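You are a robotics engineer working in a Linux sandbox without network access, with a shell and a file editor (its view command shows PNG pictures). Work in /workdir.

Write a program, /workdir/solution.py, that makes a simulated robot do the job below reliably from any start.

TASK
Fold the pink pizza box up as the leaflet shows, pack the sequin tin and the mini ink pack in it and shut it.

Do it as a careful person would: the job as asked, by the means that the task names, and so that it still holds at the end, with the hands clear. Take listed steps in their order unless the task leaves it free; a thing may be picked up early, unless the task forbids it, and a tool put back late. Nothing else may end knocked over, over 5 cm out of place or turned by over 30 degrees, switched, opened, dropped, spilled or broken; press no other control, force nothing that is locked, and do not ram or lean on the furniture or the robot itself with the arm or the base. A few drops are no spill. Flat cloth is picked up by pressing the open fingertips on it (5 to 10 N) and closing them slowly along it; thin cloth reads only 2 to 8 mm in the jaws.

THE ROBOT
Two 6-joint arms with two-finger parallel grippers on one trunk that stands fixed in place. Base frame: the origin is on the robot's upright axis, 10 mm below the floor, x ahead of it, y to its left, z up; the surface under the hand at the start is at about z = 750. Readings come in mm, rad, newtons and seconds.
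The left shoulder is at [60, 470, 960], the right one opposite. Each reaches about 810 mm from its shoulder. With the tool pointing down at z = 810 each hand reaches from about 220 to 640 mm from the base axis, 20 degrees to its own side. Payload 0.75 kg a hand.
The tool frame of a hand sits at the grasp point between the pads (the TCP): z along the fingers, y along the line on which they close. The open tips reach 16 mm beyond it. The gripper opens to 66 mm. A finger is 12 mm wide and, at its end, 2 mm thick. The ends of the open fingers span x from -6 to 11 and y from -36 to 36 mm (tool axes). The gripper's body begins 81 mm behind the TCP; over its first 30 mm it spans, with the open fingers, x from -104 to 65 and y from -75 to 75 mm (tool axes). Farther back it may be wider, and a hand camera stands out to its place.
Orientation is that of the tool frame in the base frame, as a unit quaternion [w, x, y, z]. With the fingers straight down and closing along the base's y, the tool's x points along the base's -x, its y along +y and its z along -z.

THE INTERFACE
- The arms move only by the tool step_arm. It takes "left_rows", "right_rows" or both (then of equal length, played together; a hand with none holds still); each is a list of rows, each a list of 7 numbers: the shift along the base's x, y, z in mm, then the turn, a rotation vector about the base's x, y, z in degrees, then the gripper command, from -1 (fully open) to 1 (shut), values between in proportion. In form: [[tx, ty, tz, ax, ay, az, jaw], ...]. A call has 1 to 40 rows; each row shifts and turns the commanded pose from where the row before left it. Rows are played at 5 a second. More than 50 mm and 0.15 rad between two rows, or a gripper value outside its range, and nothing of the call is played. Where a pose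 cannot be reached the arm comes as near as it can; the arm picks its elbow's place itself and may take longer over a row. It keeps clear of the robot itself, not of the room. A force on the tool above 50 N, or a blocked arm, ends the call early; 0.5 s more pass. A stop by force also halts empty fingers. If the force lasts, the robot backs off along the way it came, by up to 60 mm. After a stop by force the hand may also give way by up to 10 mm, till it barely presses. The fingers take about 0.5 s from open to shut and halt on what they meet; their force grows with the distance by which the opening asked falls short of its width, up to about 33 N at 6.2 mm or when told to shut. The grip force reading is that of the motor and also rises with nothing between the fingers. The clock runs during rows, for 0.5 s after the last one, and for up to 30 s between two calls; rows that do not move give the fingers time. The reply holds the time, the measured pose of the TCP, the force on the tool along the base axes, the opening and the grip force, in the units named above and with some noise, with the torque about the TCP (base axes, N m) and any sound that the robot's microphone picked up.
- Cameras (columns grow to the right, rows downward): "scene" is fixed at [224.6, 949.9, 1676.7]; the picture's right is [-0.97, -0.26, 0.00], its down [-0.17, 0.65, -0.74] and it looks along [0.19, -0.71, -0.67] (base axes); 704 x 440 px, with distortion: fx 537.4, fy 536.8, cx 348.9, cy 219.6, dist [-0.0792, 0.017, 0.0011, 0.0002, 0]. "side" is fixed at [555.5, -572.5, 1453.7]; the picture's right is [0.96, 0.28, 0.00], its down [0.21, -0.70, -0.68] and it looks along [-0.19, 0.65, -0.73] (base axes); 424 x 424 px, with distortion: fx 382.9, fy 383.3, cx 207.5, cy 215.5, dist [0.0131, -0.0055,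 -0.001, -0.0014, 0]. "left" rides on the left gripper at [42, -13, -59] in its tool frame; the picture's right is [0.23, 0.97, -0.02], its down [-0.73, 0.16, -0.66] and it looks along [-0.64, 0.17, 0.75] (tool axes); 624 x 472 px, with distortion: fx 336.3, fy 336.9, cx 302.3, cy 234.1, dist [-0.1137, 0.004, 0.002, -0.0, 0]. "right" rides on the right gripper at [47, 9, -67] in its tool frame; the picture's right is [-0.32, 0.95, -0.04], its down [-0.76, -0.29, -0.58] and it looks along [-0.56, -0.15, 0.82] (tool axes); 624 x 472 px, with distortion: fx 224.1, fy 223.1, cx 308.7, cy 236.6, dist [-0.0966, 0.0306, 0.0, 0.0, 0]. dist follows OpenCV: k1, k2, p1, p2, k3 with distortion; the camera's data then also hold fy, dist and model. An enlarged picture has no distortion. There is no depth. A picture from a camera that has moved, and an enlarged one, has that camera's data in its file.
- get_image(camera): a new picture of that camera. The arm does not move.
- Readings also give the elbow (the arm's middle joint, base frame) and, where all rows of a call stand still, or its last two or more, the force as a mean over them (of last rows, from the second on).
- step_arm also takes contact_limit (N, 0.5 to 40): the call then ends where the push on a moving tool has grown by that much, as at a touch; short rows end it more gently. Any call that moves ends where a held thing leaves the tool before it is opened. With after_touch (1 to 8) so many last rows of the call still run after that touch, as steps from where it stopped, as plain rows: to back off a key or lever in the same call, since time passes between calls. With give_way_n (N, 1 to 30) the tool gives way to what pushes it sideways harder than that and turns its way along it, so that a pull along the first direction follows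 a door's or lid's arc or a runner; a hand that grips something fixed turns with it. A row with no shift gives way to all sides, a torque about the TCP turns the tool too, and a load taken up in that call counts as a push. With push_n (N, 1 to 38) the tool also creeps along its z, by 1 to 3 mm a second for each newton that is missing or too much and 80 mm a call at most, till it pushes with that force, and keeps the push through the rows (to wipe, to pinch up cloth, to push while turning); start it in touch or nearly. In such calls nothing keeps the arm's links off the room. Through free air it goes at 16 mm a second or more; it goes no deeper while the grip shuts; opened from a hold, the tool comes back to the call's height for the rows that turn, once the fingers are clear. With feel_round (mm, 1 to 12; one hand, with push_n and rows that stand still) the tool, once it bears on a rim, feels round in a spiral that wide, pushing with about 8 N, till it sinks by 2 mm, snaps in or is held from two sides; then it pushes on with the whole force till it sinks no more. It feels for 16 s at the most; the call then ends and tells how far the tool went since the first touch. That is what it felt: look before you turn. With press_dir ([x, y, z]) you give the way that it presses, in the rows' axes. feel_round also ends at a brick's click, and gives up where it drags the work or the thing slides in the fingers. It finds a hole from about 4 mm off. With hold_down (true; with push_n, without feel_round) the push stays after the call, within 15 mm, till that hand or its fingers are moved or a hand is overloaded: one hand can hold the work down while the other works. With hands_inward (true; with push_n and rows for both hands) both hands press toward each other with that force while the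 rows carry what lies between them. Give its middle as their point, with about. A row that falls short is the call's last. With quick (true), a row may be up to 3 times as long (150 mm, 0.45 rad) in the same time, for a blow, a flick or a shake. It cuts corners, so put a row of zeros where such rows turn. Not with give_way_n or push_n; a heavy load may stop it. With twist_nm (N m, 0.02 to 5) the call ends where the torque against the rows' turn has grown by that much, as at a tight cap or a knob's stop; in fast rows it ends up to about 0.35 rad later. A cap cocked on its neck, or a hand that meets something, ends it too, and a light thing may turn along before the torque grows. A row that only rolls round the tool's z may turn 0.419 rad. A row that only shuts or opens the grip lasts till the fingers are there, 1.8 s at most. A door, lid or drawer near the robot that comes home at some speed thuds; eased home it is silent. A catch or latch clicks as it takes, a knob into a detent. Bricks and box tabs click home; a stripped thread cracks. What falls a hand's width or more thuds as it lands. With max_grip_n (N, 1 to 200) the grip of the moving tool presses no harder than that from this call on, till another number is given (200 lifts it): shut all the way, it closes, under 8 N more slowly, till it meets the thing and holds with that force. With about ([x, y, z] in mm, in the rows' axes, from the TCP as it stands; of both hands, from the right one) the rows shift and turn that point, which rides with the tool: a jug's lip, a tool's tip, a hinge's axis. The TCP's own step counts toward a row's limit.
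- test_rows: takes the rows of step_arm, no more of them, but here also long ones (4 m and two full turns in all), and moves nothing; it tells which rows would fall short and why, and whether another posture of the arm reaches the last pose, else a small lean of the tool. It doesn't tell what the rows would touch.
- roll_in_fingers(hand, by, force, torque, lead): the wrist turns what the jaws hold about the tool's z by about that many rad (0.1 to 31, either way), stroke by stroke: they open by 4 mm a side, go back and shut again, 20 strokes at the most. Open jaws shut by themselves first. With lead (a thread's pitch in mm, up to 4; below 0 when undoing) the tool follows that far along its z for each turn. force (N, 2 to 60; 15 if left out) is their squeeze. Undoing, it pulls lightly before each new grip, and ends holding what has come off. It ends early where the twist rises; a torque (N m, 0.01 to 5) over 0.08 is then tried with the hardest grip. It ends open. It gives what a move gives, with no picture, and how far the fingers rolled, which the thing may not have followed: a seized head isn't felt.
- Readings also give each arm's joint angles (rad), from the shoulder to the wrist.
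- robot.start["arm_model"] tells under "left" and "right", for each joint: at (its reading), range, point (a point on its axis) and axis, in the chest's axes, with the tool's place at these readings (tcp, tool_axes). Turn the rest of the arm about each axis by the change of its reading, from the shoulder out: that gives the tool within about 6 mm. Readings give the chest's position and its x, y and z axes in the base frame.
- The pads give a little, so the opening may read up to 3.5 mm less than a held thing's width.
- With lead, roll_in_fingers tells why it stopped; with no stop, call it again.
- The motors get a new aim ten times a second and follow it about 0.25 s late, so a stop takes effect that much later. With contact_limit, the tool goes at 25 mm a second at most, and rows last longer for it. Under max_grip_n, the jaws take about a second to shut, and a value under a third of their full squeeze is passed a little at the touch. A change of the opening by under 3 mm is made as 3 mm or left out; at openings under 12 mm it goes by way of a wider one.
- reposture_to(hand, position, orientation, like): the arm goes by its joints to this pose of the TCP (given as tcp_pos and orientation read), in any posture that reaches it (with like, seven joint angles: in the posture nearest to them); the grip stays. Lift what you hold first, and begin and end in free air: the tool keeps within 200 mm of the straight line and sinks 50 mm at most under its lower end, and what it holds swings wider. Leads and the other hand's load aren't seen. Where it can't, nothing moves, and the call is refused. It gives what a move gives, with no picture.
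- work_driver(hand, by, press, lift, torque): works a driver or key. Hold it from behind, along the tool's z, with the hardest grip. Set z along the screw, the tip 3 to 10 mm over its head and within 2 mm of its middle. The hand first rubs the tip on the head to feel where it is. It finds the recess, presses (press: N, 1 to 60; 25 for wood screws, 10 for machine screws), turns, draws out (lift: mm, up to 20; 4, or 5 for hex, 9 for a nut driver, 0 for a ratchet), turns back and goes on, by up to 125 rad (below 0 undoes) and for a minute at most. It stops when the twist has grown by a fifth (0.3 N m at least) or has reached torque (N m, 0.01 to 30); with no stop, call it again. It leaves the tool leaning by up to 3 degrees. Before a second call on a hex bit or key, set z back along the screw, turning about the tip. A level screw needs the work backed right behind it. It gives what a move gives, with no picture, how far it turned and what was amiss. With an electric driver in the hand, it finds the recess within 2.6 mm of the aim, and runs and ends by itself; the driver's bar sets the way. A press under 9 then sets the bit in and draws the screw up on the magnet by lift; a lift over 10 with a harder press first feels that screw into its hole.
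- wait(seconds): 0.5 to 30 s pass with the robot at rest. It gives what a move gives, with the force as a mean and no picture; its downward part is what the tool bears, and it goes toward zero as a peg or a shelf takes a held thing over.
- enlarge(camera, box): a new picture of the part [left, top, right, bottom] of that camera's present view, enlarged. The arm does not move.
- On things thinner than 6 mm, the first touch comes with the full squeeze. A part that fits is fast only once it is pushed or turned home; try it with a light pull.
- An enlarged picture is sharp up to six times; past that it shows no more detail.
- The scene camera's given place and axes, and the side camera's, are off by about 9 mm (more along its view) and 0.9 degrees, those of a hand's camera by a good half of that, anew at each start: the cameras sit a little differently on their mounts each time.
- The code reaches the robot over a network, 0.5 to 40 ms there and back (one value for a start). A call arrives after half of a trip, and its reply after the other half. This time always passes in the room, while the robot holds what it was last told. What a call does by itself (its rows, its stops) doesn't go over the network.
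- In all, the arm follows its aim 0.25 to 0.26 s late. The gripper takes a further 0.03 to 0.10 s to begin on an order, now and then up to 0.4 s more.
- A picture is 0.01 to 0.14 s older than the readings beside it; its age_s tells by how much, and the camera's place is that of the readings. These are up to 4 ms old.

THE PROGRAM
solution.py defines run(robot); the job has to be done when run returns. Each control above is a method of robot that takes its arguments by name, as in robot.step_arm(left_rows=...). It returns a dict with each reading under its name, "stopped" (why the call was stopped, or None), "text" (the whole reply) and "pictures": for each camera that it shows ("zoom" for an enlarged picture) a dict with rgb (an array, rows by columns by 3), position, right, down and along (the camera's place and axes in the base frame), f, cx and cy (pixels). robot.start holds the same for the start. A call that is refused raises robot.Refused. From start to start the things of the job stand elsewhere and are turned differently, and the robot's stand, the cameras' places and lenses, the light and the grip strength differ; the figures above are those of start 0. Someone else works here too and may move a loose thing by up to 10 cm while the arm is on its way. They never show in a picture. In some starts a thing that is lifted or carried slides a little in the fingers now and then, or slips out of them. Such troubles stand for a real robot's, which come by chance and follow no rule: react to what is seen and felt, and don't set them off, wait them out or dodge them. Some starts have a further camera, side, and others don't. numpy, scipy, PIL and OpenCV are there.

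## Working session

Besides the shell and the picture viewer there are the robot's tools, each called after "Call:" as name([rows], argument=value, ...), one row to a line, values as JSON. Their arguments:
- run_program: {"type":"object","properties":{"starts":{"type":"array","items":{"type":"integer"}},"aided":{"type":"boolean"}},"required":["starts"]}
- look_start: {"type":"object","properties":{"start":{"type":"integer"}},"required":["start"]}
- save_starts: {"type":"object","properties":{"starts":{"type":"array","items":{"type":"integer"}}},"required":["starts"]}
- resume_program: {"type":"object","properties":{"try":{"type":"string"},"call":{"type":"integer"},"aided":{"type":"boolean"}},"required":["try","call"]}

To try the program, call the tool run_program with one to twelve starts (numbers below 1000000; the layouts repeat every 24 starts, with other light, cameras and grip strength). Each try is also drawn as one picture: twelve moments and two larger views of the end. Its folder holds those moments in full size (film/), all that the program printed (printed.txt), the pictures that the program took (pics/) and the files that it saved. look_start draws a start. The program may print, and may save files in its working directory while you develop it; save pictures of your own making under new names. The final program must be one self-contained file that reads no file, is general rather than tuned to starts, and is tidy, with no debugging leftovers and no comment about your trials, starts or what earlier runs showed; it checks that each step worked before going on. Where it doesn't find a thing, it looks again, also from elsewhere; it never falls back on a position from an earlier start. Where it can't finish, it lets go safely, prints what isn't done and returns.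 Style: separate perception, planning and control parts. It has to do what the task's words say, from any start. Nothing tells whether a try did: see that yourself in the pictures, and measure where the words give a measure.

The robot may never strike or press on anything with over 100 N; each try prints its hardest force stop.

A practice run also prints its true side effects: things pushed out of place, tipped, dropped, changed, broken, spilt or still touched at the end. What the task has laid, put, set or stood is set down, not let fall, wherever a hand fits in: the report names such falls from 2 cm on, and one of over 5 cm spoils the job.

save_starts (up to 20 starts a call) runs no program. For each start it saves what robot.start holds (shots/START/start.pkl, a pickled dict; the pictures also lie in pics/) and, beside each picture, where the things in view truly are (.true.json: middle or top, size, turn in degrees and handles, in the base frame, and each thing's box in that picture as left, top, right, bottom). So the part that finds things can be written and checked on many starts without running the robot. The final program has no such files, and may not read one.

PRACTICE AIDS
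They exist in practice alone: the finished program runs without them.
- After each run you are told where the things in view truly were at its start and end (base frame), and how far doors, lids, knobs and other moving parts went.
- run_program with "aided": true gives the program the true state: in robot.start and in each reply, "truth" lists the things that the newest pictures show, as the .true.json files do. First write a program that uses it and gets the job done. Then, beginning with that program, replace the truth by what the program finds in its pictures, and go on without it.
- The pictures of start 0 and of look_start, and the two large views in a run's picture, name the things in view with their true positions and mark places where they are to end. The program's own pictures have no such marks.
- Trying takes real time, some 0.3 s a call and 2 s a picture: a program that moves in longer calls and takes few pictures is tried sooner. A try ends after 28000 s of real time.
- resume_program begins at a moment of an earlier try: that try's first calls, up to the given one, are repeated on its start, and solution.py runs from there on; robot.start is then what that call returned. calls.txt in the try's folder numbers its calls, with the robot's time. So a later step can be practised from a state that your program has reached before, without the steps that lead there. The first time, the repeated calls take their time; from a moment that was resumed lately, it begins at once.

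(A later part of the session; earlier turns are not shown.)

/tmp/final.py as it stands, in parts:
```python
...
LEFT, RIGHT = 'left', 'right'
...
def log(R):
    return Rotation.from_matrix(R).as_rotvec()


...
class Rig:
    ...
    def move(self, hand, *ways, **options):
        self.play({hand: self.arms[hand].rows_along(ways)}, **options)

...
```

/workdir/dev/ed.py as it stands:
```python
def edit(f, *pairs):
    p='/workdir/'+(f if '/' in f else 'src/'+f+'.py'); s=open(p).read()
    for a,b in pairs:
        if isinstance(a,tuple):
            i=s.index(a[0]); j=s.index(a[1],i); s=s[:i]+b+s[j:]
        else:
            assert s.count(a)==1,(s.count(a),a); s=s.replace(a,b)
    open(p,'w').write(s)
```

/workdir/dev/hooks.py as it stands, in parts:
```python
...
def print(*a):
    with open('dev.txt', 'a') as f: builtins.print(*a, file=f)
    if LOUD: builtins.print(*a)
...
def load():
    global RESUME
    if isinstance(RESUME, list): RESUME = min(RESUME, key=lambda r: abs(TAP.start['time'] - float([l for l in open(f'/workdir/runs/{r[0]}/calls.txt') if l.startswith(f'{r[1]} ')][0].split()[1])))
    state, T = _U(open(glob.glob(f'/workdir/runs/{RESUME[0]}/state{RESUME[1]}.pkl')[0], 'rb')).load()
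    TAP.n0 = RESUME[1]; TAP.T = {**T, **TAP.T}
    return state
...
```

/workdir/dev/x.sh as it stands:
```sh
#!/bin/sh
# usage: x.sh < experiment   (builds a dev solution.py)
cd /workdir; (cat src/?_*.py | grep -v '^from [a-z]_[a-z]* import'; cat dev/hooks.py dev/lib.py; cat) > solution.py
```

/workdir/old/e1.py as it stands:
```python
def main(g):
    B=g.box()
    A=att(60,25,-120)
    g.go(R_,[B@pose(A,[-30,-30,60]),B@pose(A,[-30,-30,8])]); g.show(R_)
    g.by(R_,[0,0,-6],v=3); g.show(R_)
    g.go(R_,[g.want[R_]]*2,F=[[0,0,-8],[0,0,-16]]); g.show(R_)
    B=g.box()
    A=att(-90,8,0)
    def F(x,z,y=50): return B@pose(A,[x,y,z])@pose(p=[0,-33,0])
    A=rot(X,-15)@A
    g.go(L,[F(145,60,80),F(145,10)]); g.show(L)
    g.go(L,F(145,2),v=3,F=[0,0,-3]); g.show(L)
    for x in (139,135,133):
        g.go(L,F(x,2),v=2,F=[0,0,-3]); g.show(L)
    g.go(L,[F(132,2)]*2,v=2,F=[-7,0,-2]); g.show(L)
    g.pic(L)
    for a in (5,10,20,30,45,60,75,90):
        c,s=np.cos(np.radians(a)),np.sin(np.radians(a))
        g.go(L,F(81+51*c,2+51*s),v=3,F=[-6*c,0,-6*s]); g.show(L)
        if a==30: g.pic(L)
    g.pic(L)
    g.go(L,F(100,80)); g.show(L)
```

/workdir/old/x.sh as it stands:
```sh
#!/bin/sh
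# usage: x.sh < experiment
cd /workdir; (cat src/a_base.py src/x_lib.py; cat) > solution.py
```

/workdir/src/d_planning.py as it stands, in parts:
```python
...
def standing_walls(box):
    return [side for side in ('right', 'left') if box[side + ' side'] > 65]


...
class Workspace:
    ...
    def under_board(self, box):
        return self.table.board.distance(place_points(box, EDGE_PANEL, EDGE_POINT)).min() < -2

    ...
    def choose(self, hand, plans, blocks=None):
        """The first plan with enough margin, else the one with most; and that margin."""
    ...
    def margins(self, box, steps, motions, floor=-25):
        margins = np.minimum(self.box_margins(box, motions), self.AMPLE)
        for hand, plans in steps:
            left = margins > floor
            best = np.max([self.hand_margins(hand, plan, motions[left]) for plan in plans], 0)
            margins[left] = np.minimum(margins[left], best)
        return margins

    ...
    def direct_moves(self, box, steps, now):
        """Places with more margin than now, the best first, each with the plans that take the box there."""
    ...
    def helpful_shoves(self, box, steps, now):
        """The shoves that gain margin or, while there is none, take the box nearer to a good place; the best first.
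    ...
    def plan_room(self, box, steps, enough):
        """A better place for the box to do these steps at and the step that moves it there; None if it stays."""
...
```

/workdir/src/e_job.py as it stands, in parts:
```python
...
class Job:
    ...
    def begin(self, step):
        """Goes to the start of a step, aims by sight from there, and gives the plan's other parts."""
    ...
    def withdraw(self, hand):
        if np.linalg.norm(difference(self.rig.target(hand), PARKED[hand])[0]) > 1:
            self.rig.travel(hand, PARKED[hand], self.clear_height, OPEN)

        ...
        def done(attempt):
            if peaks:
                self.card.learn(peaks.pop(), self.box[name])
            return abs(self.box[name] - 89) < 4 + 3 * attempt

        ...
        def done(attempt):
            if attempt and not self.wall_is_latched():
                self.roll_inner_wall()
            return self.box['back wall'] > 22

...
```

Call:
run_program(starts=[265,248,108,138,157,112,101], aided=true)

```text
start 265: the program ran to its end; ended at 1708 s after 839 calls; force stops 0; side effects: none; picture: runs/091_start265/film.png
truly, at the start (base frame, mm): pink pizza box middle [386.0, 236.0, 748.0], turned 30.0 degrees; sequin tin middle [458.0, -25.0, 764.0], turned 148.0 degrees; pink pizza box inside top [386.0, 237.0, 749.0], turned 30.0 degrees; mini ink pack middle [357.0, -21.0, 765.0], turned 96.0 degrees; small project board middle [395.0, -15.0, 752.0], turned 92.0 degrees; pizza box leaflet middle [625.0, 348.0, 880.0], turned -79.0 degrees; pink pizza box right back ear middle [433.0, 367.0, 748.0], turned to -0.0 degrees (shut 90.0, open 0.0); pink pizza box left front ear middle [340.0, 103.0, 748.0], turned to -0.0 degrees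 (shut 90.0, open 0.0); pink pizza box right side middle [479.0, 290.0, 748.0], turned to -0.0 degrees (shut 90.0, open 0.0); pink pizza box right lid wing middle [379.0, 441.0, 748.0], turned to -0.0 degrees (shut 90.0, open 0.0); pink pizza box back wall middle [340.0, 314.0, 748.0], turned to 0.0 degrees (shut 90.0, open 0.0); pink pizza box lid middle [297.0, 389.0, 748.0], turned to -0.0 degrees (shut 90.0, open 0.0); pink pizza box inner wall middle [460.0, 109.0, 748.0], turned to -0.0 degrees (shut 90.0, open 0.0); pink pizza box wall top middle [446.0, 133.0, 748.0], turned to -0.0 degrees (shut 90.0, open 0.0); pink pizza box right front ear middle [524.0, 210.0, 748.0], turned to -0.0 degrees (shut 90.0, open 0.0); pink pizza box front wall middle [432.0, 157.0, 748.0], turned to 0.0 degrees (shut 90.0, open 0.0)
truly, at the end (base frame, mm): pink pizza box middle [298.0, 147.0, 748.0], turned -2.0 degrees; sequin tin middle [326.0, 152.0, 757.0], turned 145.0 degrees; pink pizza box inside top [298.0, 148.0, 749.0], turned -2.0 degrees; mini ink pack middle [264.0, 153.0, 757.0], turned 88.0 degrees; purple dotty washi roll middle [410.0, -336.0, 754.0], turned -27.0 degrees; teal dotty washi roll middle [508.0, -385.0, 754.0], turned -120.0 degrees; pink pizza box right back ear middle [354.0, 207.0, 774.0], turned to 89.5 degrees (shut 90.0, open 0.0); pink pizza box back wall middle [301.0, 213.0, 774.0], turned to 87.8 degrees (shut 90.0, open 0.0); pink pizza box lid middle [298.0, 153.0, 797.0], turned to 95.0 degrees (shut 90.0, open 0.0); small project board middle [393.0, -19.0, 751.0], turned 90.0 degrees; pink pizza box left back ear middle [247.0, 212.0, 774.0], turned to 89.5 degrees (shut 90.0, open 0.0); pizza box leaflet middle [625.0, 348.0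, 880.0], turned -79.0 degrees; pink pizza box right lid wing middle [376.0, 147.0, 777.0], turned to 88.6 degrees (shut 90.0, open 0.0); pink pizza box right side middle [379.0, 144.0, 774.0], turned to 89.8 degrees (shut 90.0, open 0.0); keeper bar middle [609.0, -354.0, 752.0], turned -72.0 degrees; orange dotty washi roll middle [543.0, -472.0, 754.0], turned 162.0 degrees
truly, parts that move: pink pizza box right back ear turns from 90 (shut) to 0 (open) degrees: -0 at the start, -0 to 144 on the way, 89.5 at the end; pink pizza box left front ear turns from 90 (shut) to 0 (open) degrees: -0 at the start, -0.5 to 144.7 on the way, 89.6 at the end; pink pizza box right side turns from 90 (shut) to 0 (open) degrees: -0 at the start, -0 to 136.3 on the way, 89.8 at the end; pink pizza box right lid wing turns from 90 (shut) to 0 (open) degrees: -0 at the start, -0 to 151.4 on the way, 88.6 at the end; pink pizza box back wall turns from 90 (shut) to 0 (open) degrees: 0 at the start, -1.3 to 90.6 on the way, 87.8 at the end; pink pizza box lid turns from 90 (shut) to 0 (open) degrees: -0 at the start, -14.8 to 95 on the way, 95 at the end; pink pizza box inner wall turns from 90 (shut) to 0 (open) degrees: -0 at the start, -3.9 to 125.9 on the way, 83.7 at the end; pink pizza box wall top turns from 90 (shut) to 0 (open) degrees: -0 at the start, -4.4 to 96.9 on the way, 95.5 at the end
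DONE

start 248: the program ran to its end; ended at 424 s after 206 calls; force stops 0; side effects: none; picture: runs/091_start248/film.png
truly, at the start (base frame, mm): pink pizza box middle [481.0, 96.0, 747.0], turned -20.0 degrees; sequin tin middle [405.0, -165.0, 762.0], turned -2.0 degrees; pink pizza box inside top [482.0, 97.0, 748.0], turned -20.0 degrees; mini ink pack middle [472.0, -229.0, 762.0], turned -143.0 degrees; brass tube middle [232.0, -805.0, 778.0], turned -70.0 degrees; iron stand base middle [346.0, -785.0, 797.0], turned -61.0 degrees; green dotty washi roll middle [288.0, -634.0, 754.0], turned -137.0 degrees; pink pizza box left side middle [381.0, 134.0, 747.0], turned to -0.0 degrees (shut 90.0, open 0.0); pink pizza box left back ear middle [413.0, 218.0, 747.0], turned to 0.0 degrees (shut 90.0, open 0.0); pink pizza box left front ear middle [349.0, 48.0, 747.0], turned to -0.0 degrees (shut 90.0, open 0.0); orange dotty washi roll middle [437.0, -636.0, 754.0], turned 141.0 degrees; pink dotty washi roll middle [294.0, -885.0, 754.0], turned -28.0 degrees; blue dotty washi roll middle [400.0, -915.0, 754.0], turned -107.0 degrees; wooden spindle middle [487.0, -905.0, 782.0], turned 77.0 degrees; purple dotty washi roll middle [314.0, -520.0, 754.0], turned -11.0 degrees; teal dotty washi roll middle [406.0, -538.0, 754.0], turned -162.0 degrees
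truly, at the end (base frame, mm): pink pizza box middle [403.0, 338.0, 747.0], turned 5.0 degrees; sequin tin middle [405.0, -165.0, 762.0], turned -2.0 degrees; pink pizza box inside top [403.0, 339.0, 748.0], turned 5.0 degrees; mini ink pack middle [472.0, -229.0, 762.0], turned -143.0 degrees; small project board middle [449.0, -207.0, 750.0], turned -111.0 degrees; pink pizza box lid middle [389.0, 515.0, 747.0], turned to 0.1 degrees (shut 90.0, open 0.0); pink pizza box right back ear middle [481.0, 434.0, 772.0], turned to 0.0 degrees (shut 90.0, open 0.0); pink pizza box left back ear middle [310.0, 420.0, 772.0], turned to -0.4 degrees (shut 90.0, open 0.0); pink pizza box lid flap middle [382.0, 597.0, 747.0], turned to 0.0 degrees (shut 90.0, open 0.0); pink pizza box back wall middle [396.0, 428.0, 747.0], turned to -0.1 degrees (shut 90.0, open 0.0); pink pizza box right lid wing middle [485.0, 526.0, 747.0], turned to 0.7 degrees (shut 90.0, open 0.0); pink pizza box left lid wing middle [292.0, 510.0, 747.0], turned to 0.0 degrees (shut 90.0, open 0.0); pink pizza box right side middle [488.0, 345.0, 773.0], turned to 81.1 degrees (shut 90.0, open 0.0); pink pizza box left side middle [318.0, 331.0, 773.0], turned to 78.7 degrees (shut 90.0, open 0.0); purple dotty washi roll middle [314.0, -520.0, 754.0], turned -11.0 degrees; teal dotty washi roll middle [406.0, -538.0, 754.0], turned -162.0 degrees
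truly, parts that move: pink pizza box left side turns from 90 (shut) to 0 (open) degrees: -0 at the start, -0 to 135.7 on the way, 78.7 at the end; pink pizza box left back ear turns from 90 (shut) to 0 (open) degrees: 0 at the start, -0.4 to 0.1 on the way, -0.4 at the end; pink pizza box left front ear turns from 90 (shut) to 0 (open) degrees: -0 at the start, -0.3 to 0.1 on the way, -0.3 at the end; pink pizza box left lid wing turns from 90 (shut) to 0 (open) degrees: 0 at the start, 0 to 0 on the way, 0 at the end; pink pizza box inner wall turns from 90 (shut) to 0 (open) degrees: 0 at the start, 0 to 0.1 on the way, 0.1 at the end; pink pizza box wall top turns from 90 (shut) to 0 (open) degrees: -0 at the start, -0 to 0.4 on the way, 0.4 at the end; pink pizza box front wall turns from 90 (shut) to 0 (open) degrees: -0 at the start, -0 to 0.7 on the way, 0.7 at the end; pink pizza box lid flap turns from 90 (shut) to 0 (open) degrees: 0 at the start, 0 to 0 on the way, 0 at the end
ne 2536, in after
    if not job.full: raise SystemExit if False else Trouble('end of test')
                     ^^^^^^^^^^^^^^^^^^^^^^^^^^^^^^^^^^^^^^^^^^^^^^^^^^^^^
<run_path>.Trouble: end of test

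start 108: the program ran to its end; ended at 598 s after 314 calls; force stops 0; side effects: none; picture: runs/091_start108/film.png
truly, at the start (base frame, mm): pink pizza box middle [423.0, 35.0, 745.0], turned 17.0 degrees; sequin tin middle [403.0, -241.0, 760.0], turned -143.0 degrees; pink pizza box inside top [423.0, 36.0, 746.0], turned 17.0 degrees; mini ink pack middle [312.0, -253.0, 761.0], turned 52.0 degrees; small project board middle [362.0, -254.0, 748.0], turned 74.0 degrees; pink pizza box left back ear middle [294.0, 90.0, 745.0], turned to 0.0 degrees (shut 90.0, open 0.0); pink pizza box left side middle [321.0, 4.0, 745.0], turned to -0.0 degrees (shut 90.0, open 0.0); pink pizza box left lid wing middle [277.0, 180.0, 745.0], turned to 0.0 degrees (shut 90.0, open 0.0); pink pizza box inner wall middle [466.0, -105.0, 745.0], turned to 0.0 degrees (shut 90.0, open 0.0); pink pizza box back wall middle [396.0, 122.0, 745.0], turned to -0.0 degrees (shut 90.0, open 0.0); pink pizza box wall top middle [458.0, -79.0, 745.0], turned to 0.0 degrees (shut 90.0, open 0.0); pink pizza box left front ear middle [348.0, -84.0, 745.0], turned to -0.0 degrees (shut 90.0, open 0.0); pink pizza box lid middle [371.0, 205.0, 745.0], turned to -0.0 degrees (shut 90.0, open 0.0); pink pizza box front wall middle [450.0, -52.0, 745.0], turned to -0.0 degrees (shut 90.0, open 0.0); pink pizza box lid flap middle [346.0, 284.0, 745.0], turned to 0.0 degrees (shut 90.0, open 0.0); pink pizza box right back ear middle [498.0, 153.0, 745.0], turned to 0.0 degrees (shut 90.0, open 0.0)
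truly, at the end (base frame, mm): pink pizza box middle [405.0, 323.0, 745.0], turned -3.0 degrees; sequin tin middle [403.0, -241.0, 760.0], turned -143.0 degrees; pink pizza box inside top [405.0, 324.0, 746.0], turned -3.0 degrees; mini ink pack middle [312.0, -253.0, 761.0], turned 52.0 degrees; small project board middle [362.0, -254.0, 748.0], turned 74.0 degrees; pink pizza box left back ear middle [323.0, 418.0, 770.0], turned to -0.4 degrees (shut 90.0, open 0.0); pink pizza box right back ear middle [494.0, 409.0, 770.0], turned to 0.2 degrees (shut 90.0, open 0.0); pink pizza box lid middle [414.0, 501.0, 745.0], turned to 0.1 degrees (shut 90.0, open 0.0); pink pizza box back wall middle [410.0, 414.0, 745.0], turned to -0.1 degrees (shut 90.0, open 0.0); pink pizza box left lid wing middle [317.0, 509.0, 745.0], turned to -0.0 degrees (shut 90.0, open 0.0); pink pizza box lid flap middle [418.0, 583.0, 745.0], turned to 0.1 degrees (shut 90.0, open 0.0); pink pizza box right lid wing middle [511.0, 499.0, 745.0], turned to 0.8 degrees (shut 90.0, open 0.0); pink pizza box left side middle [318.0, 328.0, 770.0], turned to 77.0 degrees (shut 90.0, open 0.0); pink pizza box right side middle [490.0, 319.0, 771.0], turned to 80.7 degrees (shut 90.0, open 0.0); pink pizza box left front ear middle [313.0, 236.0, 770.0], turned to -0.1 degrees (shut 90.0, open 0.0); pink pizza box right front ear middle [485.0, 227.0, 770.0], turned to -0.8 degrees (shut 90.0, open 0.0)
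truly, parts that move: pink pizza box left back ear turns from 90 (shut) to 0 (open) degrees: 0 at the start, -0.4 to 0.1 on the way, -0.4 at the end; pink pizza box left side turns from 90 (shut) to 0 (open) degrees: -0 at the start, -0 to 135.3 on the way, 77 at the end; pink pizza box left lid wing turns from 90 (shut) to 0 (open) degrees: 0 at the start, 0 to 0 on the way, -0 at the end; pink pizza box inner wall turns from 90 (shut) to 0 (open) degrees: 0 at the start, 0 to 0.2 on the way, 0.2 at the end; pink pizza box back wall turns from 90 (shut) to 0 (open) degrees: -0 at the start, -0.8 to 0.1 on the way, -0.1 at the end; pink pizza box wall top turns from 90 (shut) to 0 (open) degrees: 0 at the start, 0 to 0.6 on the way, 0.6 at the end; pink pizza box left front ear turns from 90 (shut) to 0 (open) degrees: -0 at the start, -0.1 to -0 on the way, -0.1 at the end; pink pizza box lid turns from 90 (shut) to 0 (open) degrees: -0 at the start, -0.1 to 0.1 on the way, 0.1 at the end
ne 2536, in after
    if not job.full: raise SystemExit if False else Trouble('end of test')
                     ^^^^^^^^^^^^^^^^^^^^^^^^^^^^^^^^^^^^^^^^^^^^^^^^^^^^^
<run_path>.Trouble: end of test

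start 138: the program ran to its end; ended at 1033 s after 568 calls; force stops 17, the hardest at 52 N; side effects: swap board was pushed out of place; picture: runs/091_start138/film.png
truly, at the start (base frame, mm): pink pizza box middle [453.0, -5.0, 746.0], turned 5.0 degrees; sequin tin middle [440.0, -311.0, 762.0], turned -104.0 degrees; pink pizza box inside top [453.0, -4.0, 747.0], turned 5.0 degrees; mini ink pack middle [393.0, -227.0, 763.0], turned -105.0 degrees; small project board middle [415.0, -263.0, 750.0], turned 30.0 degrees; pink pizza box inner wall middle [466.0, -152.0, 746.0], turned to -0.0 degrees (shut 90.0, open 0.0); pink pizza box left front ear middle [355.0, -106.0, 746.0], turned to -0.0 degrees (shut 90.0, open 0.0); pink pizza box left side middle [346.0, -15.0, 746.0], turned to 0.0 degrees (shut 90.0, open 0.0); pink pizza box left back ear middle [338.0, 75.0, 746.0], turned to 0.0 degrees (shut 90.0, open 0.0); pink pizza box wall top middle [463.0, -124.0, 746.0], turned to -0.0 degrees (shut 90.0, open 0.0); purple dotty washi roll middle [285.0, -542.0, 753.0], turned -66.0 degrees; pink pizza box front wall middle [461.0, -96.0, 746.0], turned to -0.0 degrees (shut 90.0, open 0.0); teal dotty washi roll middle [401.0, -568.0, 753.0], turned -115.0 degrees; pink pizza box left lid wing middle [340.0, 166.0, 746.0], turned to 0.0 degrees (shut 90.0, open 0.0); pink pizza box back wall middle [445.0, 85.0, 746.0], turned to 0.0 degrees (shut 90.0, open 0.0); pink pizza box lid middle [437.0, 172.0, 746.0], turned to -0.0 degrees (shut 90.0, open 0.0)
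truly, at the end (base frame, mm): pink pizza box middle [478.0, 216.0, 746.0], turned 8.0 degrees; sequin tin middle [530.0, 174.0, 764.0], turned -56.0 degrees; pink pizza box inside top [478.0, 217.0, 747.0], turned 8.0 degrees; mini ink pack middle [434.0, 183.0, 762.0], turned -41.0 degrees; pink pizza box lid middle [453.0, 392.0, 746.0], turned to -0.1 degrees (shut 90.0, open 0.0); pink pizza box lid flap middle [441.0, 474.0, 746.0], turned to 0.0 degrees (shut 90.0, open 0.0); pink pizza box right lid wing middle [548.0, 409.0, 746.0], turned to 0.0 degrees (shut 90.0, open 0.0); pink pizza box back wall middle [465.0, 306.0, 746.0], turned to 0.1 degrees (shut 90.0, open 0.0); pink pizza box left lid wing middle [356.0, 381.0, 746.0], turned to 0.0 degrees (shut 90.0, open 0.0); pink pizza box right back ear middle [571.0, 320.0, 746.0], turned to 0.1 degrees (shut 90.0, open 0.0); pink pizza box left back ear middle [360.0, 290.0, 747.0], turned to 0.8 degrees (shut 90.0, open 0.0); pink pizza box right side middle [584.0, 231.0, 746.0], turned to 0.0 degrees (shut 90.0, open 0.0); pink pizza box left side middle [372.0, 201.0, 746.0], turned to 0.0 degrees (shut 90.0, open 0.0); small project board middle [492.0, 163.0, 751.0], turned 70.0 degrees; purple dotty washi roll middle [285.0, -542.0, 753.0], turned -66.0 degrees; pink pizza box front wall middle [491.0, 126.0, 746.0], turned to 0.0 degrees (shut 90.0, open 0.0)
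truly, parts that move: pink pizza box inner wall turns from 90 (shut) to 0 (open) degrees: -0 at the start, -0.4 to -0 on the way, -0 at the end; pink pizza box left front ear turns from 90 (shut) to 0 (open) degrees: -0 at the start, -0.5 to -0 on the way, 0 at the end; pink pizza box left side turns from 90 (shut) to 0 (open) degrees: 0 at the start, 0 to 0 on the way, 0 at the end; pink pizza box left back ear turns from 90 (shut) to 0 (open) degrees: 0 at the start, 0 to 0.8 on the way, 0.8 at the end; pink pizza box wall top turns from 90 (shut) to 0 (open) degrees: -0 at the start, -0.3 to 0.1 on the way, 0 at the end; pink pizza box front wall turns from 90 (shut) to 0 (open) degrees: -0 at the start, -0.3 to -0 on the way, 0 at the end; pink pizza box left lid wing turns from 90 (shut) to 0 (open) degrees: 0 at the start, 0 to 0 on the way, 0 at the end; pink pizza box back wall turns from 90 (shut) to 0 (open) degrees: 0 at the start, 0 to 0.1 on the way, 0.1 at the end
FAILED fold_side_walls the left side does not stay up

start 157: the program ran to its end; ended at 552 s after 288 calls; force stops 0; side effects: none; picture: runs/091_start157/film.png
truly, at the start (base frame, mm): pink pizza box middle [347.0, 165.0, 744.0], turned 5.0 degrees; sequin tin middle [397.0, -33.0, 761.0], turned 95.0 degrees; pink pizza box inside top [347.0, 166.0, 745.0], turned 5.0 degrees; mini ink pack middle [448.0, -100.0, 760.0], turned -62.0 degrees; pink pizza box back wall middle [339.0, 255.0, 744.0], turned to 0.0 degrees (shut 90.0, open 0.0); pink pizza box right side middle [453.0, 174.0, 744.0], turned to 0.0 degrees (shut 90.0, open 0.0); pink pizza box right back ear middle [445.0, 264.0, 744.0], turned to 0.0 degrees (shut 90.0, open 0.0); small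 project board middle [431.0, -85.0, 748.0], turned -137.0 degrees; pink pizza box inner wall middle [360.0, 18.0, 744.0], turned to -0.1 degrees (shut 90.0, open 0.0); pink pizza box front wall middle [355.0, 74.0, 744.0], turned to 0.0 degrees (shut 90.0, open 0.0); pink pizza box lid middle [331.0, 342.0, 744.0], turned to 0.0 degrees (shut 90.0, open 0.0); pink pizza box left side middle [240.0, 155.0, 744.0], turned to -0.0 degrees (shut 90.0, open 0.0); pink pizza box left back ear middle [233.0, 245.0, 744.0], turned to 0.0 degrees (shut 90.0, open 0.0); pink pizza box right front ear middle [461.0, 83.0, 744.0], turned to -0.0 degrees (shut 90.0, open 0.0); pink pizza box right lid wing middle [428.0, 354.0, 744.0], turned to 0.0 degrees (shut 90.0, open 0.0); pink pizza box wall top middle [357.0, 46.0, 744.0], turned to -0.1 degrees (shut 90.0, open 0.0)
truly, at the end (base frame, mm): pink pizza box middle [407.0, 243.0, 744.0], turned 20.0 degrees; sequin tin middle [396.0, -36.0, 759.0], turned 93.0 degrees; pink pizza box inside top [407.0, 244.0, 745.0], turned 20.0 degrees; mini ink pack middle [445.0, -105.0, 759.0], turned -63.0 degrees; pink pizza box right back ear middle [458.0, 357.0, 769.0], turned to 0.0 degrees (shut 90.0, open 0.0); purple dotty washi roll middle [448.0, -379.0, 750.0], turned -11.0 degrees; pink pizza box lid middle [347.0, 410.0, 744.0], turned to 0.2 degrees (shut 90.0, open 0.0); pink pizza box right lid wing middle [437.0, 446.0, 744.0], turned to 0.8 degrees (shut 90.0, open 0.0); pink pizza box back wall middle [376.0, 328.0, 744.0], turned to -0.2 degrees (shut 90.0, open 0.0); pink pizza box left back ear middle [295.0, 298.0, 769.0], turned to -0.3 degrees (shut 90.0, open 0.0); pizza box leaflet middle [623.0, 344.0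, 875.0], turned -79.0 degrees; small project board middle [429.0, -90.0, 747.0], turned -139.0 degrees; pink pizza box lid flap middle [319.0, 488.0, 744.0], turned to 0.1 degrees (shut 90.0, open 0.0); pink pizza box right side middle [489.0, 272.0, 769.0], turned to 76.9 degrees (shut 90.0, open 0.0); pink pizza box left lid wing middle [254.0, 380.0, 744.0], turned to 0.4 degrees (shut 90.0, open 0.0); pink pizza box left side middle [325.0, 214.0, 769.0], turned to 77.2 degrees (shut 90.0, open 0.0)
truly, parts that move: pink pizza box back wall turns from 90 (shut) to 0 (open) degrees: 0 at the start, -0.7 to 0.3 on the way, -0.2 at the end; pink pizza box right side turns from 90 (shut) to 0 (open) degrees: 0 at the start, 0 to 135.2 on the way, 76.9 at the end; pink pizza box right back ear turns from 90 (shut) to 0 (open) degrees: 0 at the start, 0 to 0 on the way, 0 at the end; pink pizza box inner wall turns from 90 (shut) to 0 (open) degrees: -0.1 at the start, -0.1 to -0 on the way, -0 at the end; pink pizza box front wall turns from 90 (shut) to 0 (open) degrees: 0 at the start, 0 to 0.6 on the way, 0.6 at the end; pink pizza box lid turns from 90 (shut) to 0 (open) degrees: 0 at the start, -0.1 to 0.2 on the way, 0.2 at the end; pink pizza box left side turns from 90 (shut) to 0 (open) degrees: -0 at the start, -0 to 135.6 on the way, 77.2 at the end; pink pizza box left back ear turns from 90 (shut) to 0 (open) degrees: 0 at the start, -0.3 to 0.1 on the way, -0.3 at the end
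ne 2536, in after
    if not job.full: raise SystemExit if False else Trouble('end of test')
                     ^^^^^^^^^^^^^^^^^^^^^^^^^^^^^^^^^^^^^^^^^^^^^^^^^^^^^
<run_path>.Trouble: end of test

start 112: the program ran to its end; ended at 498 s after 261 calls; force stops 0; side effects: none; picture: runs/091_start112/film.png
truly, at the start (base frame, mm): pink pizza box middle [388.0, 100.0, 747.0], turned -42.0 degrees; sequin tin middle [312.0, -162.0, 761.0], turned -176.0 degrees; pink pizza box inside top [389.0, 101.0, 748.0], turned -42.0 degrees; mini ink pack middle [279.0, -236.0, 762.0], turned 18.0 degrees; small project board middle [281.0, -214.0, 750.0], turned 150.0 degrees; pink pizza box front wall middle [327.0, 32.0, 747.0], turned to -0.0 degrees (shut 90.0, open 0.0); pink pizza box wall top middle [308.0, 11.0, 747.0], turned to -0.0 degrees (shut 90.0, open 0.0); pink pizza box right front ear middle [406.0, -40.0, 747.0], turned to -0.0 degrees (shut 90.0, open 0.0); pink pizza box inner wall middle [290.0, -10.0, 747.0], turned to 0.0 degrees (shut 90.0, open 0.0); pink pizza box left front ear middle [247.0, 103.0, 747.0], turned to -0.0 degrees (shut 90.0, open 0.0); pink pizza box left side middle [308.0, 171.0, 747.0], turned to -0.0 degrees (shut 90.0, open 0.0); pink pizza box right side middle [468.0, 28.0, 747.0], turned to -0.0 degrees (shut 90.0, open 0.0); pink pizza box back wall middle [449.0, 167.0, 747.0], turned to -0.0 degrees (shut 90.0, open 0.0); pink pizza box left back ear middle [369.0, 238.0, 747.0], turned to 0.0 degrees (shut 90.0, open 0.0); pink pizza box right back ear middle [528.0, 95.0, 747.0], turned to 0.0 degrees (shut 90.0, open 0.0); pink pizza box lid middle [507.0, 232.0, 747.0], turned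 to 0.0 degrees (shut 90.0, open 0.0)
truly, at the end (base frame, mm): pink pizza box middle [436.0, 232.0, 747.0], turned 20.0 degrees; sequin tin middle [312.0, -162.0, 761.0], turned -176.0 degrees; pink pizza box inside top [435.0, 233.0, 748.0], turned 20.0 degrees; mini ink pack middle [279.0, -236.0, 762.0], turned 18.0 degrees; small project board middle [281.0, -214.0, 750.0], turned 150.0 degrees; pink pizza box right back ear middle [485.0, 347.0, 772.0], turned to 0.0 degrees (shut 90.0, open 0.0); pink pizza box lid middle [374.0, 399.0, 747.0], turned to 0.1 degrees (shut 90.0, open 0.0); pink pizza box left back ear middle [324.0, 287.0, 772.0], turned to -0.6 degrees (shut 90.0, open 0.0); pink pizza box lid flap middle [345.0, 477.0, 747.0], turned to 0.1 degrees (shut 90.0, open 0.0); pink pizza box right lid wing middle [463.0, 436.0, 747.0], turned to 1.1 degrees (shut 90.0, open 0.0); pink pizza box back wall middle [404.0, 317.0, 747.0], turned to -0.1 degrees (shut 90.0, open 0.0); pink pizza box left lid wing middle [281.0, 368.0, 747.0], turned to 0.4 degrees (shut 90.0, open 0.0); pink pizza box right side middle [517.0, 263.0, 772.0], turned to 78.1 degrees (shut 90.0, open 0.0); pink pizza box left side middle [355.0, 202.0, 773.0], turned to 79.8 degrees (shut 90.0, open 0.0); grey tub middle [604.0, -372.0, 786.0], turned -103.0 degrees; tea towel middle [606.0, -390.0, 773.0], its own corners [[591.0, -345.0, 751.0], [698.0, -375.0, 757.0], [705.0, -439.0, 830.0], [498.0, -483.0, 758.0]], 23% lying open
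truly, parts that move: pink pizza box front wall turns from 90 (shut) to 0 (open) degrees: -0 at the start, -0 to 0.6 on the way, 0.1 at the end; pink pizza box wall top turns from 90 (shut) to 0 (open) degrees: -0 at the start, -0 to 0.4 on the way, 0.3 at the end; pink pizza box right front ear turns from 90 (shut) to 0 (open) degrees: -0 at the start, -0.8 to 0.9 on the way, -0.8 at the end; pink pizza box inner wall turns from 90 (shut) to 0 (open) degrees: 0 at the start, 0 to 0.1 on the way, 0 at the end; pink pizza box left front ear turns from 90 (shut) to 0 (open) degrees: -0 at the start, -0.1 to 0.5 on the way, -0.1 at the end; pink pizza box left side turns from 90 (shut) to 0 (open) degrees: -0 at the start, -0 to 134.4 on the way, 79.8 at the end; pink pizza box right side turns from 90 (shut) to 0 (open) degrees: -0 at the start, -0 to 136.4 on the way, 78.1 at the end; pink pizza box back wall turns from 90 (shut) to 0 (open) degrees: -0 at the start, -0.3 to 0.5 on the way, -0.1 at the end
ne 2536, in after
    if not job.full: raise SystemExit if False else Trouble('end of test')
                     ^^^^^^^^^^^^^^^^^^^^^^^^^^^^^^^^^^^^^^^^^^^^^^^^^^^^^
<run_path>.Trouble: end of test

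start 101: the program ran to its end; ended at 471 s after 220 calls; force stops 0; side effects: none; picture: runs/091_start101/film.png
truly, at the start (base frame, mm): pink pizza box middle [450.0, 36.0, 750.0], turned 37.0 degrees; sequin tin middle [299.0, -280.0, 766.0], turned 48.0 degrees; pink pizza box inside top [449.0, 37.0, 751.0], turned 37.0 degrees; mini ink pack middle [369.0, -191.0, 766.0], turned -1.0 degrees; pink pizza box left back ear middle [311.0, 43.0, 750.0], turned to 0.0 degrees (shut 90.0, open 0.0); pink pizza box left lid wing middle [263.0, 122.0, 750.0], turned to 0.0 degrees (shut 90.0, open 0.0); small project board middle [343.0, -245.0, 753.0], turned -45.0 degrees; pink pizza box back wall middle [395.0, 109.0, 750.0], turned to -0.0 degrees (shut 90.0, open 0.0); pink pizza box lid middle [342.0, 178.0, 750.0], turned to 0.0 degrees (shut 90.0, open 0.0); pink pizza box left side middle [365.0, -29.0, 750.0], turned to -0.0 degrees (shut 90.0, open 0.0); pink pizza box lid flap middle [292.0, 244.0, 750.0], turned to 0.0 degrees (shut 90.0, open 0.0); pink pizza box left front ear middle [421.0, -101.0, 750.0], turned to -0.0 degrees (shut 90.0, open 0.0); pink pizza box right lid wing middle [418.0, 239.0, 750.0], turned to 0.0 degrees (shut 90.0, open 0.0); pink pizza box right back ear middle [481.0, 173.0, 750.0], turned to 0.0 degrees (shut 90.0, open 0.0); pink pizza box front wall middle [505.0, -36.0, 750.0], turned to -0.0 degrees (shut 90.0, open 0.0); pink pizza box right side middle [535.0, 101.0, 750.0], turned to -0.0 degrees (shut 90.0, open 0.0)
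truly, at the end (base frame, mm): pink pizza box middle [347.0, 123.0, 750.0], turned 19.0 degrees; sequin tin middle [299.0, -280.0, 766.0], turned 48.0 degrees; pink pizza box inside top [346.0, 124.0, 751.0], turned 19.0 degrees; mini ink pack middle [369.0, -191.0, 766.0], turned -1.0 degrees; small project board middle [343.0, -245.0, 753.0], turned -45.0 degrees; pink pizza box right back ear middle [399.0, 237.0, 775.0], turned to -0.3 degrees (shut 90.0, open 0.0); pink pizza box left back ear middle [236.0, 179.0, 776.0], turned to -0.3 degrees (shut 90.0, open 0.0); pink pizza box lid middle [288.0, 291.0, 750.0], turned to 0.1 degrees (shut 90.0, open 0.0); pink pizza box back wall middle [317.0, 209.0, 750.0], turned to -0.2 degrees (shut 90.0, open 0.0); pink pizza box right lid wing middle [378.0, 326.0, 751.0], turned to 1.0 degrees (shut 90.0, open 0.0); pink pizza box right side middle [429.0, 152.0, 776.0], turned to 76.1 degrees (shut 90.0, open 0.0); pink pizza box lid flap middle [260.0, 369.0, 750.0], turned to 0.0 degrees (shut 90.0, open 0.0); pink pizza box left lid wing middle [195.0, 262.0, 751.0], turned to 0.8 degrees (shut 90.0, open 0.0); pink pizza box left side middle [266.0, 95.0, 776.0], turned to 78.6 degrees (shut 90.0, open 0.0); pink pizza box left front ear middle [296.0, 8.0, 776.0], turned to 0.0 degrees (shut 90.0, open 0.0); teal dotty washi roll middle [356.0, -524.0, 757.0], turned -149.0 degrees
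truly, parts that move: pink pizza box left back ear turns from 90 (shut) to 0 (open) degrees: 0 at the start, -0.3 to 0.1 on the way, -0.3 at the end; pink pizza box left lid wing turns from 90 (shut) to 0 (open) degrees: 0 at the start, 0 to 0.8 on the way, 0.8 at the end; pink pizza box back wall turns from 90 (shut) to 0 (open) degrees: -0 at the start, -0.5 to 0.3 on the way, -0.2 at the end; pink pizza box lid turns from 90 (shut) to 0 (open) degrees: 0 at the start, -0.1 to 0.1 on the way, 0.1 at the end; pink pizza box left side turns from 90 (shut) to 0 (open) degrees: -0 at the start, -0 to 134.8 on the way, 78.6 at the end; pink pizza box lid flap turns from 90 (shut) to 0 (open) degrees: 0 at the start, 0 to 0 on the way, 0 at the end; pink pizza box left front ear turns from 90 (shut) to 0 (open) degrees: -0 at the start, -0 to 0.9 on the way, 0 at the end; pink pizza box right lid wing turns from 90 (shut) to 0 (open) degrees: 0 at the start, 0 to 1.1 on the way, 1 at the end
ne 2536, in after
    if not job.full: raise SystemExit if False else Trouble('end of test')
                     ^^^^^^^^^^^^^^^^^^^^^^^^^^^^^^^^^^^^^^^^^^^^^^^^^^^^^
<run_path>.Trouble: end of test
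```

```bash
cd /workdir/runs; grep -v item 091_start138/dev.txt | head -32 | cut -c1-110; echo; for s in 265 248 108 157 112 101; do echo == $s; sed '/fold_side_walls done/q' 091_start$s/dev.txt | grep -A1 -e 'move to' | grep -v '^--' | sed 's/  move to/>/;s/.* look q.*s B/=/;s/| err.*//' | tr '\n' ' '; echo; done
```

```text
start B 453 -5 5  board [415.0, -263.0, 750.0]
[72 survey done]
  move to 423 -9 13 shove+B m-28
89  look q0.85 1s B 427 -9 13  | err  
  move to 439 12 0 shoveR+B m-34
FAULT 94 stopped in row 13 (right hand): the force on the tool passed its limit at 50 N (the readin
Trying again: stopped in row 13 (right hand): the force on the tool passed its limit at 50 N (the readings are
105  look q0.82 0s B 427 -9 13  | err  
  move to 440 12 1 shoveR+B m-34
FAULT 110 stopped in row 14 (right hand): the force on the tool passed its limit at 50 N (the readin
Trying again: stopped in row 14 (right hand): the force on the tool passed its limit at 50 N (the readings are
121  look q0.87 0s B 427 -9 13  | err  
  move to 440 12 1 shoveR+B m-35
FAULT 126 stopped in row 12 (right hand): the force on the tool passed its limit at 50 N (the readin
Trying again: stopped in row 12 (right hand): the force on the tool passed its limit at 50 N (the readings are
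137  look q0.88 0s B 427 -9 13  | err  
  move to 440 12 0 shoveR+B m-34
FAULT 142 stopped in row 12 (right hand): the force on the tool passed its limit at 50 N (the readin
Trying again: stopped in row 12 (right hand): the force on the tool passed its limit at 50 N (the readings are
153  look q0.84 0s B 427 -9 13  | err  
  move to 439 12 1 shoveR+B m-34
164  look q0.84 1s B 438 22 1  | err  
  move to 410 25 10 shoveR+B m-99
FAULT 169 stopped in row 13 (right hand): the force on the tool passed its limit at 50 N (the readin
Trying again: stopped in row 13 (right hand): the force on the tool passed its limit at 50 N (the readings are
180  look q0.90 0s B 438 22 1  | err  
  move to 410 26 10 shoveR+B m-99
FAULT 185 stopped in row 11 (right hand): the force on the tool passed its limit at 50 N (the readin
Trying again: stopped in row 11 (right hand): the force on the tool passed its limit at 50 N (the readings are
196  look q0.87 0s B 438 22 1  | err  
  move to 412 26 9 shoveR+B m-99
FAULT 201 stopped in row 11 (right hand): the force on the tool passed its limit at 50 N (the readin

== 265
> 351 225 41 shove+B m-16 = 361 216 37   > 338 280 37 drag+B m-31 = 361 216 37   > 338 280 37 drag+B m-30 = 361 216 37   > 338 280 37 drag+B m-31 = 361 216 37   > 422 260 20 carry+B m-30 = 425 258 21   > 410 302 21 shove m2 = 413 305 21   
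== 248
> 469 103 -10 shove m-99 = 436 107 -20   > 450 152 -19 shove m-99 = 461 153 -20   > 440 164 -17 shove m-99 = 433 160 -19   > 398 340 4 carry m-99 = 406 334 4   
== 108
> 408 80 17 shoveR m-99 = 404 84 16   > 414 90 22 shoveR m-5 = 419 91 21   > 398 320 -4 carry m-99 = 399 317 -4   > 398 320 -4 carry m-1 = 401 318 -4   > 398 320 -4 carry m-2 = 402 320 -3   > 398 320 -4 carry m-3 = 403 322 -3 LS77  
== 157
> 309 183 19 shove+B m-27 = 307 176 22   > 289 179 26 shove+B m-3 = 298 183 26   > 268 172 18 shove m2 = 265 176 19   > 246 173 14 shove m-5 = 247 175 14   > 234 199 15 shove m-8 = 242 208 13   > 290 220 14 drag m-12 = 301 218 14   > 410 220 28 carry m-43 = 415 222 27   > 406 221 29 shove m3 = 413 215 29   > 398 240 20 carry m5 = 406 242 19 RS77  
== 112
> 363 127 -37 shove m-99 = 350 127 -40   > 324 153 -35 shove m-99 = 312 151 -37   > 285 176 -32 shove m-99 = 273 173 -34   > 295 196 -23 shove m5 = 288 211 -28   > 434 220 20 carry m-69 = 429 220 20   
== 101
> 425 56 27 shoveR m-99 = 432 75 31   > 350 120 20 carry m-99 = 354 120 20   
```

View /workdir/runs/091_start138/film.png

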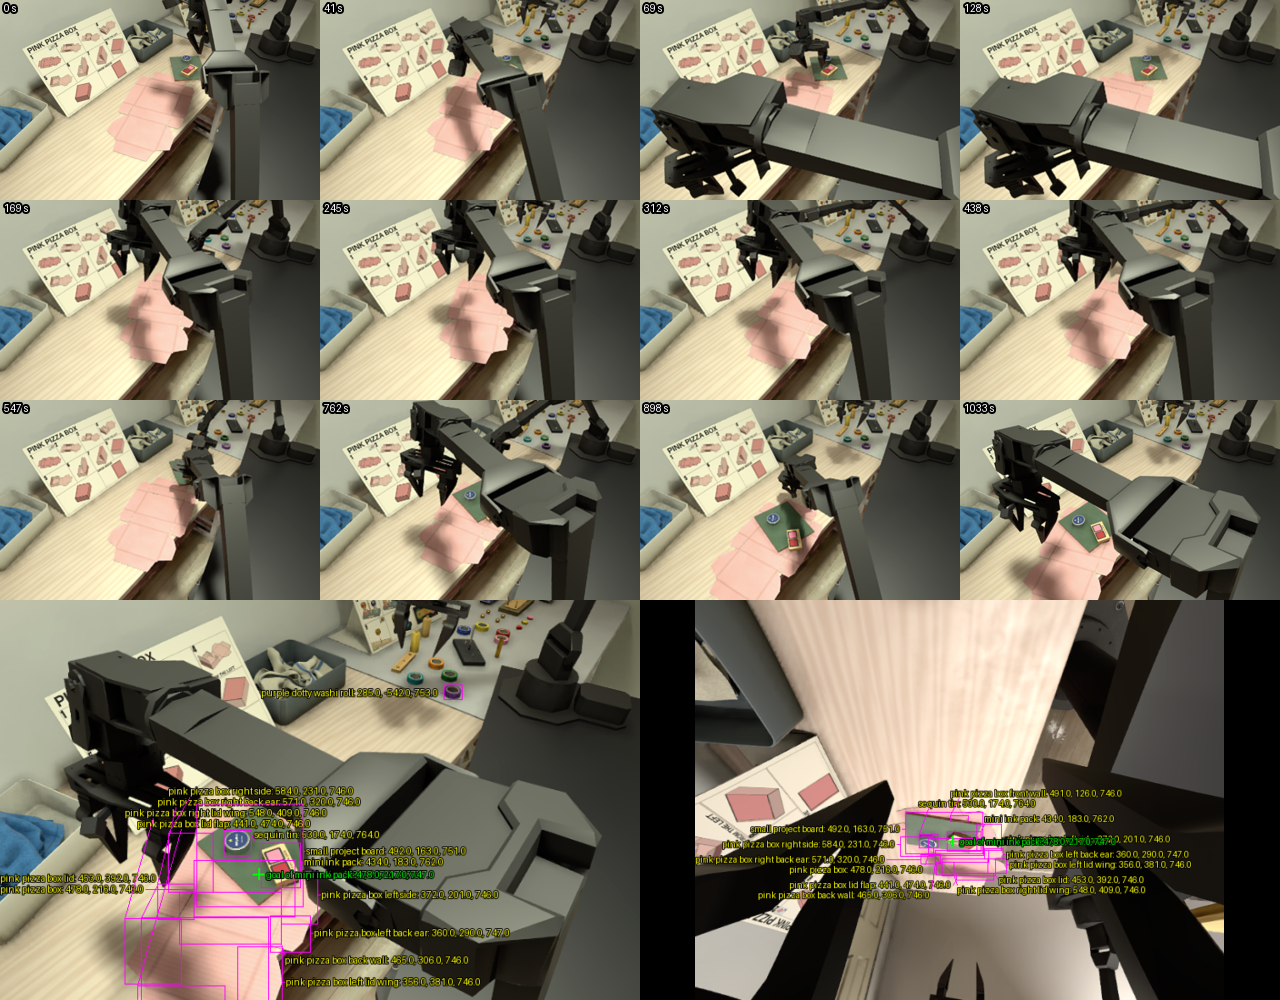

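```bash
cd /workdir/dev; cat > /tmp/t2.py <<'E'
import pickle,numpy as np
L=pickle.load(open('/workdir/runs/091_start138/log.pkl','rb')); last=None
for i,(n,k,r) in enumerate(L):
    if r.get('stopped') and i<190: print(i,r['left_tcp_pos'],r['right_tcp_pos'],'F left',r['left_force'],'right',r['right_force'])
    for t in r.get('truth',[]):
        if 'board' in t['name'] and (last is None or np.linalg.norm(np.subtract(t['centre'],last))>25): last=t['centre']; print('  board',i,last)
E
python3 /tmp/t2.py
cat > /tmp/ed5.py <<'E'
from ed import edit
edit('d_planning',
("        If the board lies on the card, the right hand is rather kept free to hold it.\n","        If the board lies on the card, the right hand is kept free to hold it.\n"),
("""        moves = list(shoves(box, centre, 0.6 * np.average(((points - centre) ** 2).sum(1), 0, weights)))
""","""        spread = 0.6 * np.average(((points - centre) ** 2).sum(1), 0, weights)
        moves = list(shoves(box, centre, spread, [LEFT] if under_board.any() else [LEFT, RIGHT]))
"""),
("""        yield from sorted((move for move in moves if gains[move] > 0.2),
                          key=lambda move: (move[1] == RIGHT and under_board.any(), -gains[move]))
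""","""        yield from sorted((move for move in moves if gains[move] > 0.2), key=gains.get, reverse=True)
"""),
("def shoves(box, centre, spread):","def shoves(box, centre, spread, hands):"),
("gap)) for hand in (LEFT, RIGHT))","gap)) for hand in hands)"),
(("    def plan_room(", "        for goal, hand, plans in chain"), '''    def plan_room(self, box, steps, enough):
        """A better place for the box to do these steps at and the step that moves it there, or None if it may stay.

        Card that slips under the fingertips is shoved, and no more than the hands need.
        """
        now = self.margins(box, steps, np.eye(4)[None])[0]
        for_hands = min(self.choose(*step)[1] for step in steps)
        if now > enough or self.slips and for_hands > 0 and not standing_walls(box):
            return None
        direct = self.direct_moves(box, steps, now)
        shoving = self.helpful_shoves(box, steps, now) if self.slips and for_hands <= 0 else ()
'''))
edit('e_job',
("""            goal, step = move
            if step[0] == LEFT and self.space.under_board(self.box):
""","""            goal, (hand, plans) = move
            if self.space.under_board(self.box):
"""),
("""                self.withdraw(RIGHT)
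            self.rig.move(step[0], *self.begin(step)[0])
""","""                self.withdraw(RIGHT if hand == LEFT else LEFT)
            self.rig.move(hand, *self.begin((hand, plans))[0])
"""),
("""        for attempt in range(tries):
            if done(attempt):""","""        setbacks = 0
        for attempt in range(tries):
            if done(attempt):"""),
("""                print('Trying again:', trouble)
""","""                setbacks += 1
                if setbacks > MOST_SETBACKS:
                    raise
                print('Trying again:', trouble)
"""),
("ITEM_GRIP = 8\n","ITEM_GRIP = 8\nMOST_SETBACKS = 5\n"))
E
PYTHONPATH=.:$PYTHONPATH python3 /tmp/ed5.py; ./x.sh < e1.py
(SLIP=1 UPTO=2 timeout 500 python3 -u fake.py $(cut -d' ' -f1-12 layouts.txt)) > /tmp/f0.txt 2>&1 & (SLIP=1 UPTO=2 timeout 500 python3 -u fake.py $(cut -d' ' -f13-24 layouts.txt)) > /tmp/f1.txt 2>&1; wait; cat /tmp/f0.txt /tmp/f1.txt | sed 's/|side//;s/ m-99//g' | grep -e '+B' -e rror -e FAIL -e shoveR | cut -c1-330
```

```text
  board 0 [415.0, -263.0, 750.0]
94 [422.4, 184.8, 1045.4] [356.9, -166.0, 763.0] F left [-4.8, 5.2, -4.4] right [3.1, 6.6, 6.0]
110 [415.5, 175.3, 1034.3] [359.0, -163.3, 763.0] F left [-9.1, 9.5, -6.5] right [5.1, 9.0, 4.7]
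126 [415.6, 176.0, 1034.7] [356.6, -167.5, 763.2] F left [-8.1, 9.6, -5.9] right [4.2, 7.4, 5.3]
142 [416.2, 174.5, 1034.2] [359.1, -162.3, 762.9] F left [-9.1, 8.5, -5.8] right [7.3, 10.9, 3.9]
  board 158 [399.0, -241.0, 750.0]
169 [446.8, 206.8, 1032.9] [549.1, -114.6, 762.4] F left [-10.0, 9.3, -6.6] right [19.7, 12.1, 2.0]
185 [434.5, 208.4, 1034.3] [548.4, -116.5, 763.9] F left [-8.6, 6.7, -5.4] right [17.9, 11.0, 3.9]
  board 315 [406.0, -174.0, 751.0]
  board 326 [419.0, -138.0, 751.0]
  board 356 [429.0, -99.0, 751.0]
  board 379 [439.0, -48.0, 751.0]
  board 390 [445.0, -5.0, 751.0]
  board 433 [439.0, 41.0, 751.0]
  board 460 [440.0, 89.0, 751.0]
  board 470 [445.0, 139.0, 751.0]
  board 480 [472.0, 155.0, 751.0]
101  >423 55 27 shoveR margins 15 17 27 2 margins 17 25 2 margins 34 2 >362 80 28 carry
145  >363 231 38 shove+B m-20 margins -16 10 6 21 margins -16 6 21 margins -16 21 >398 280 36 carry+B m-16
108  >407 79 17 shoveR >419 83 23 shoveR m-2 >398 320 -4 carry
138  >422 -9 13 shove+B m-29 >470 220 13 drag+B m-31 >422 380 -36 carry
157  margins -28 46 14 49 margins -28 14 49 margins -28 49 >422 240 20 carry+B m-28
```

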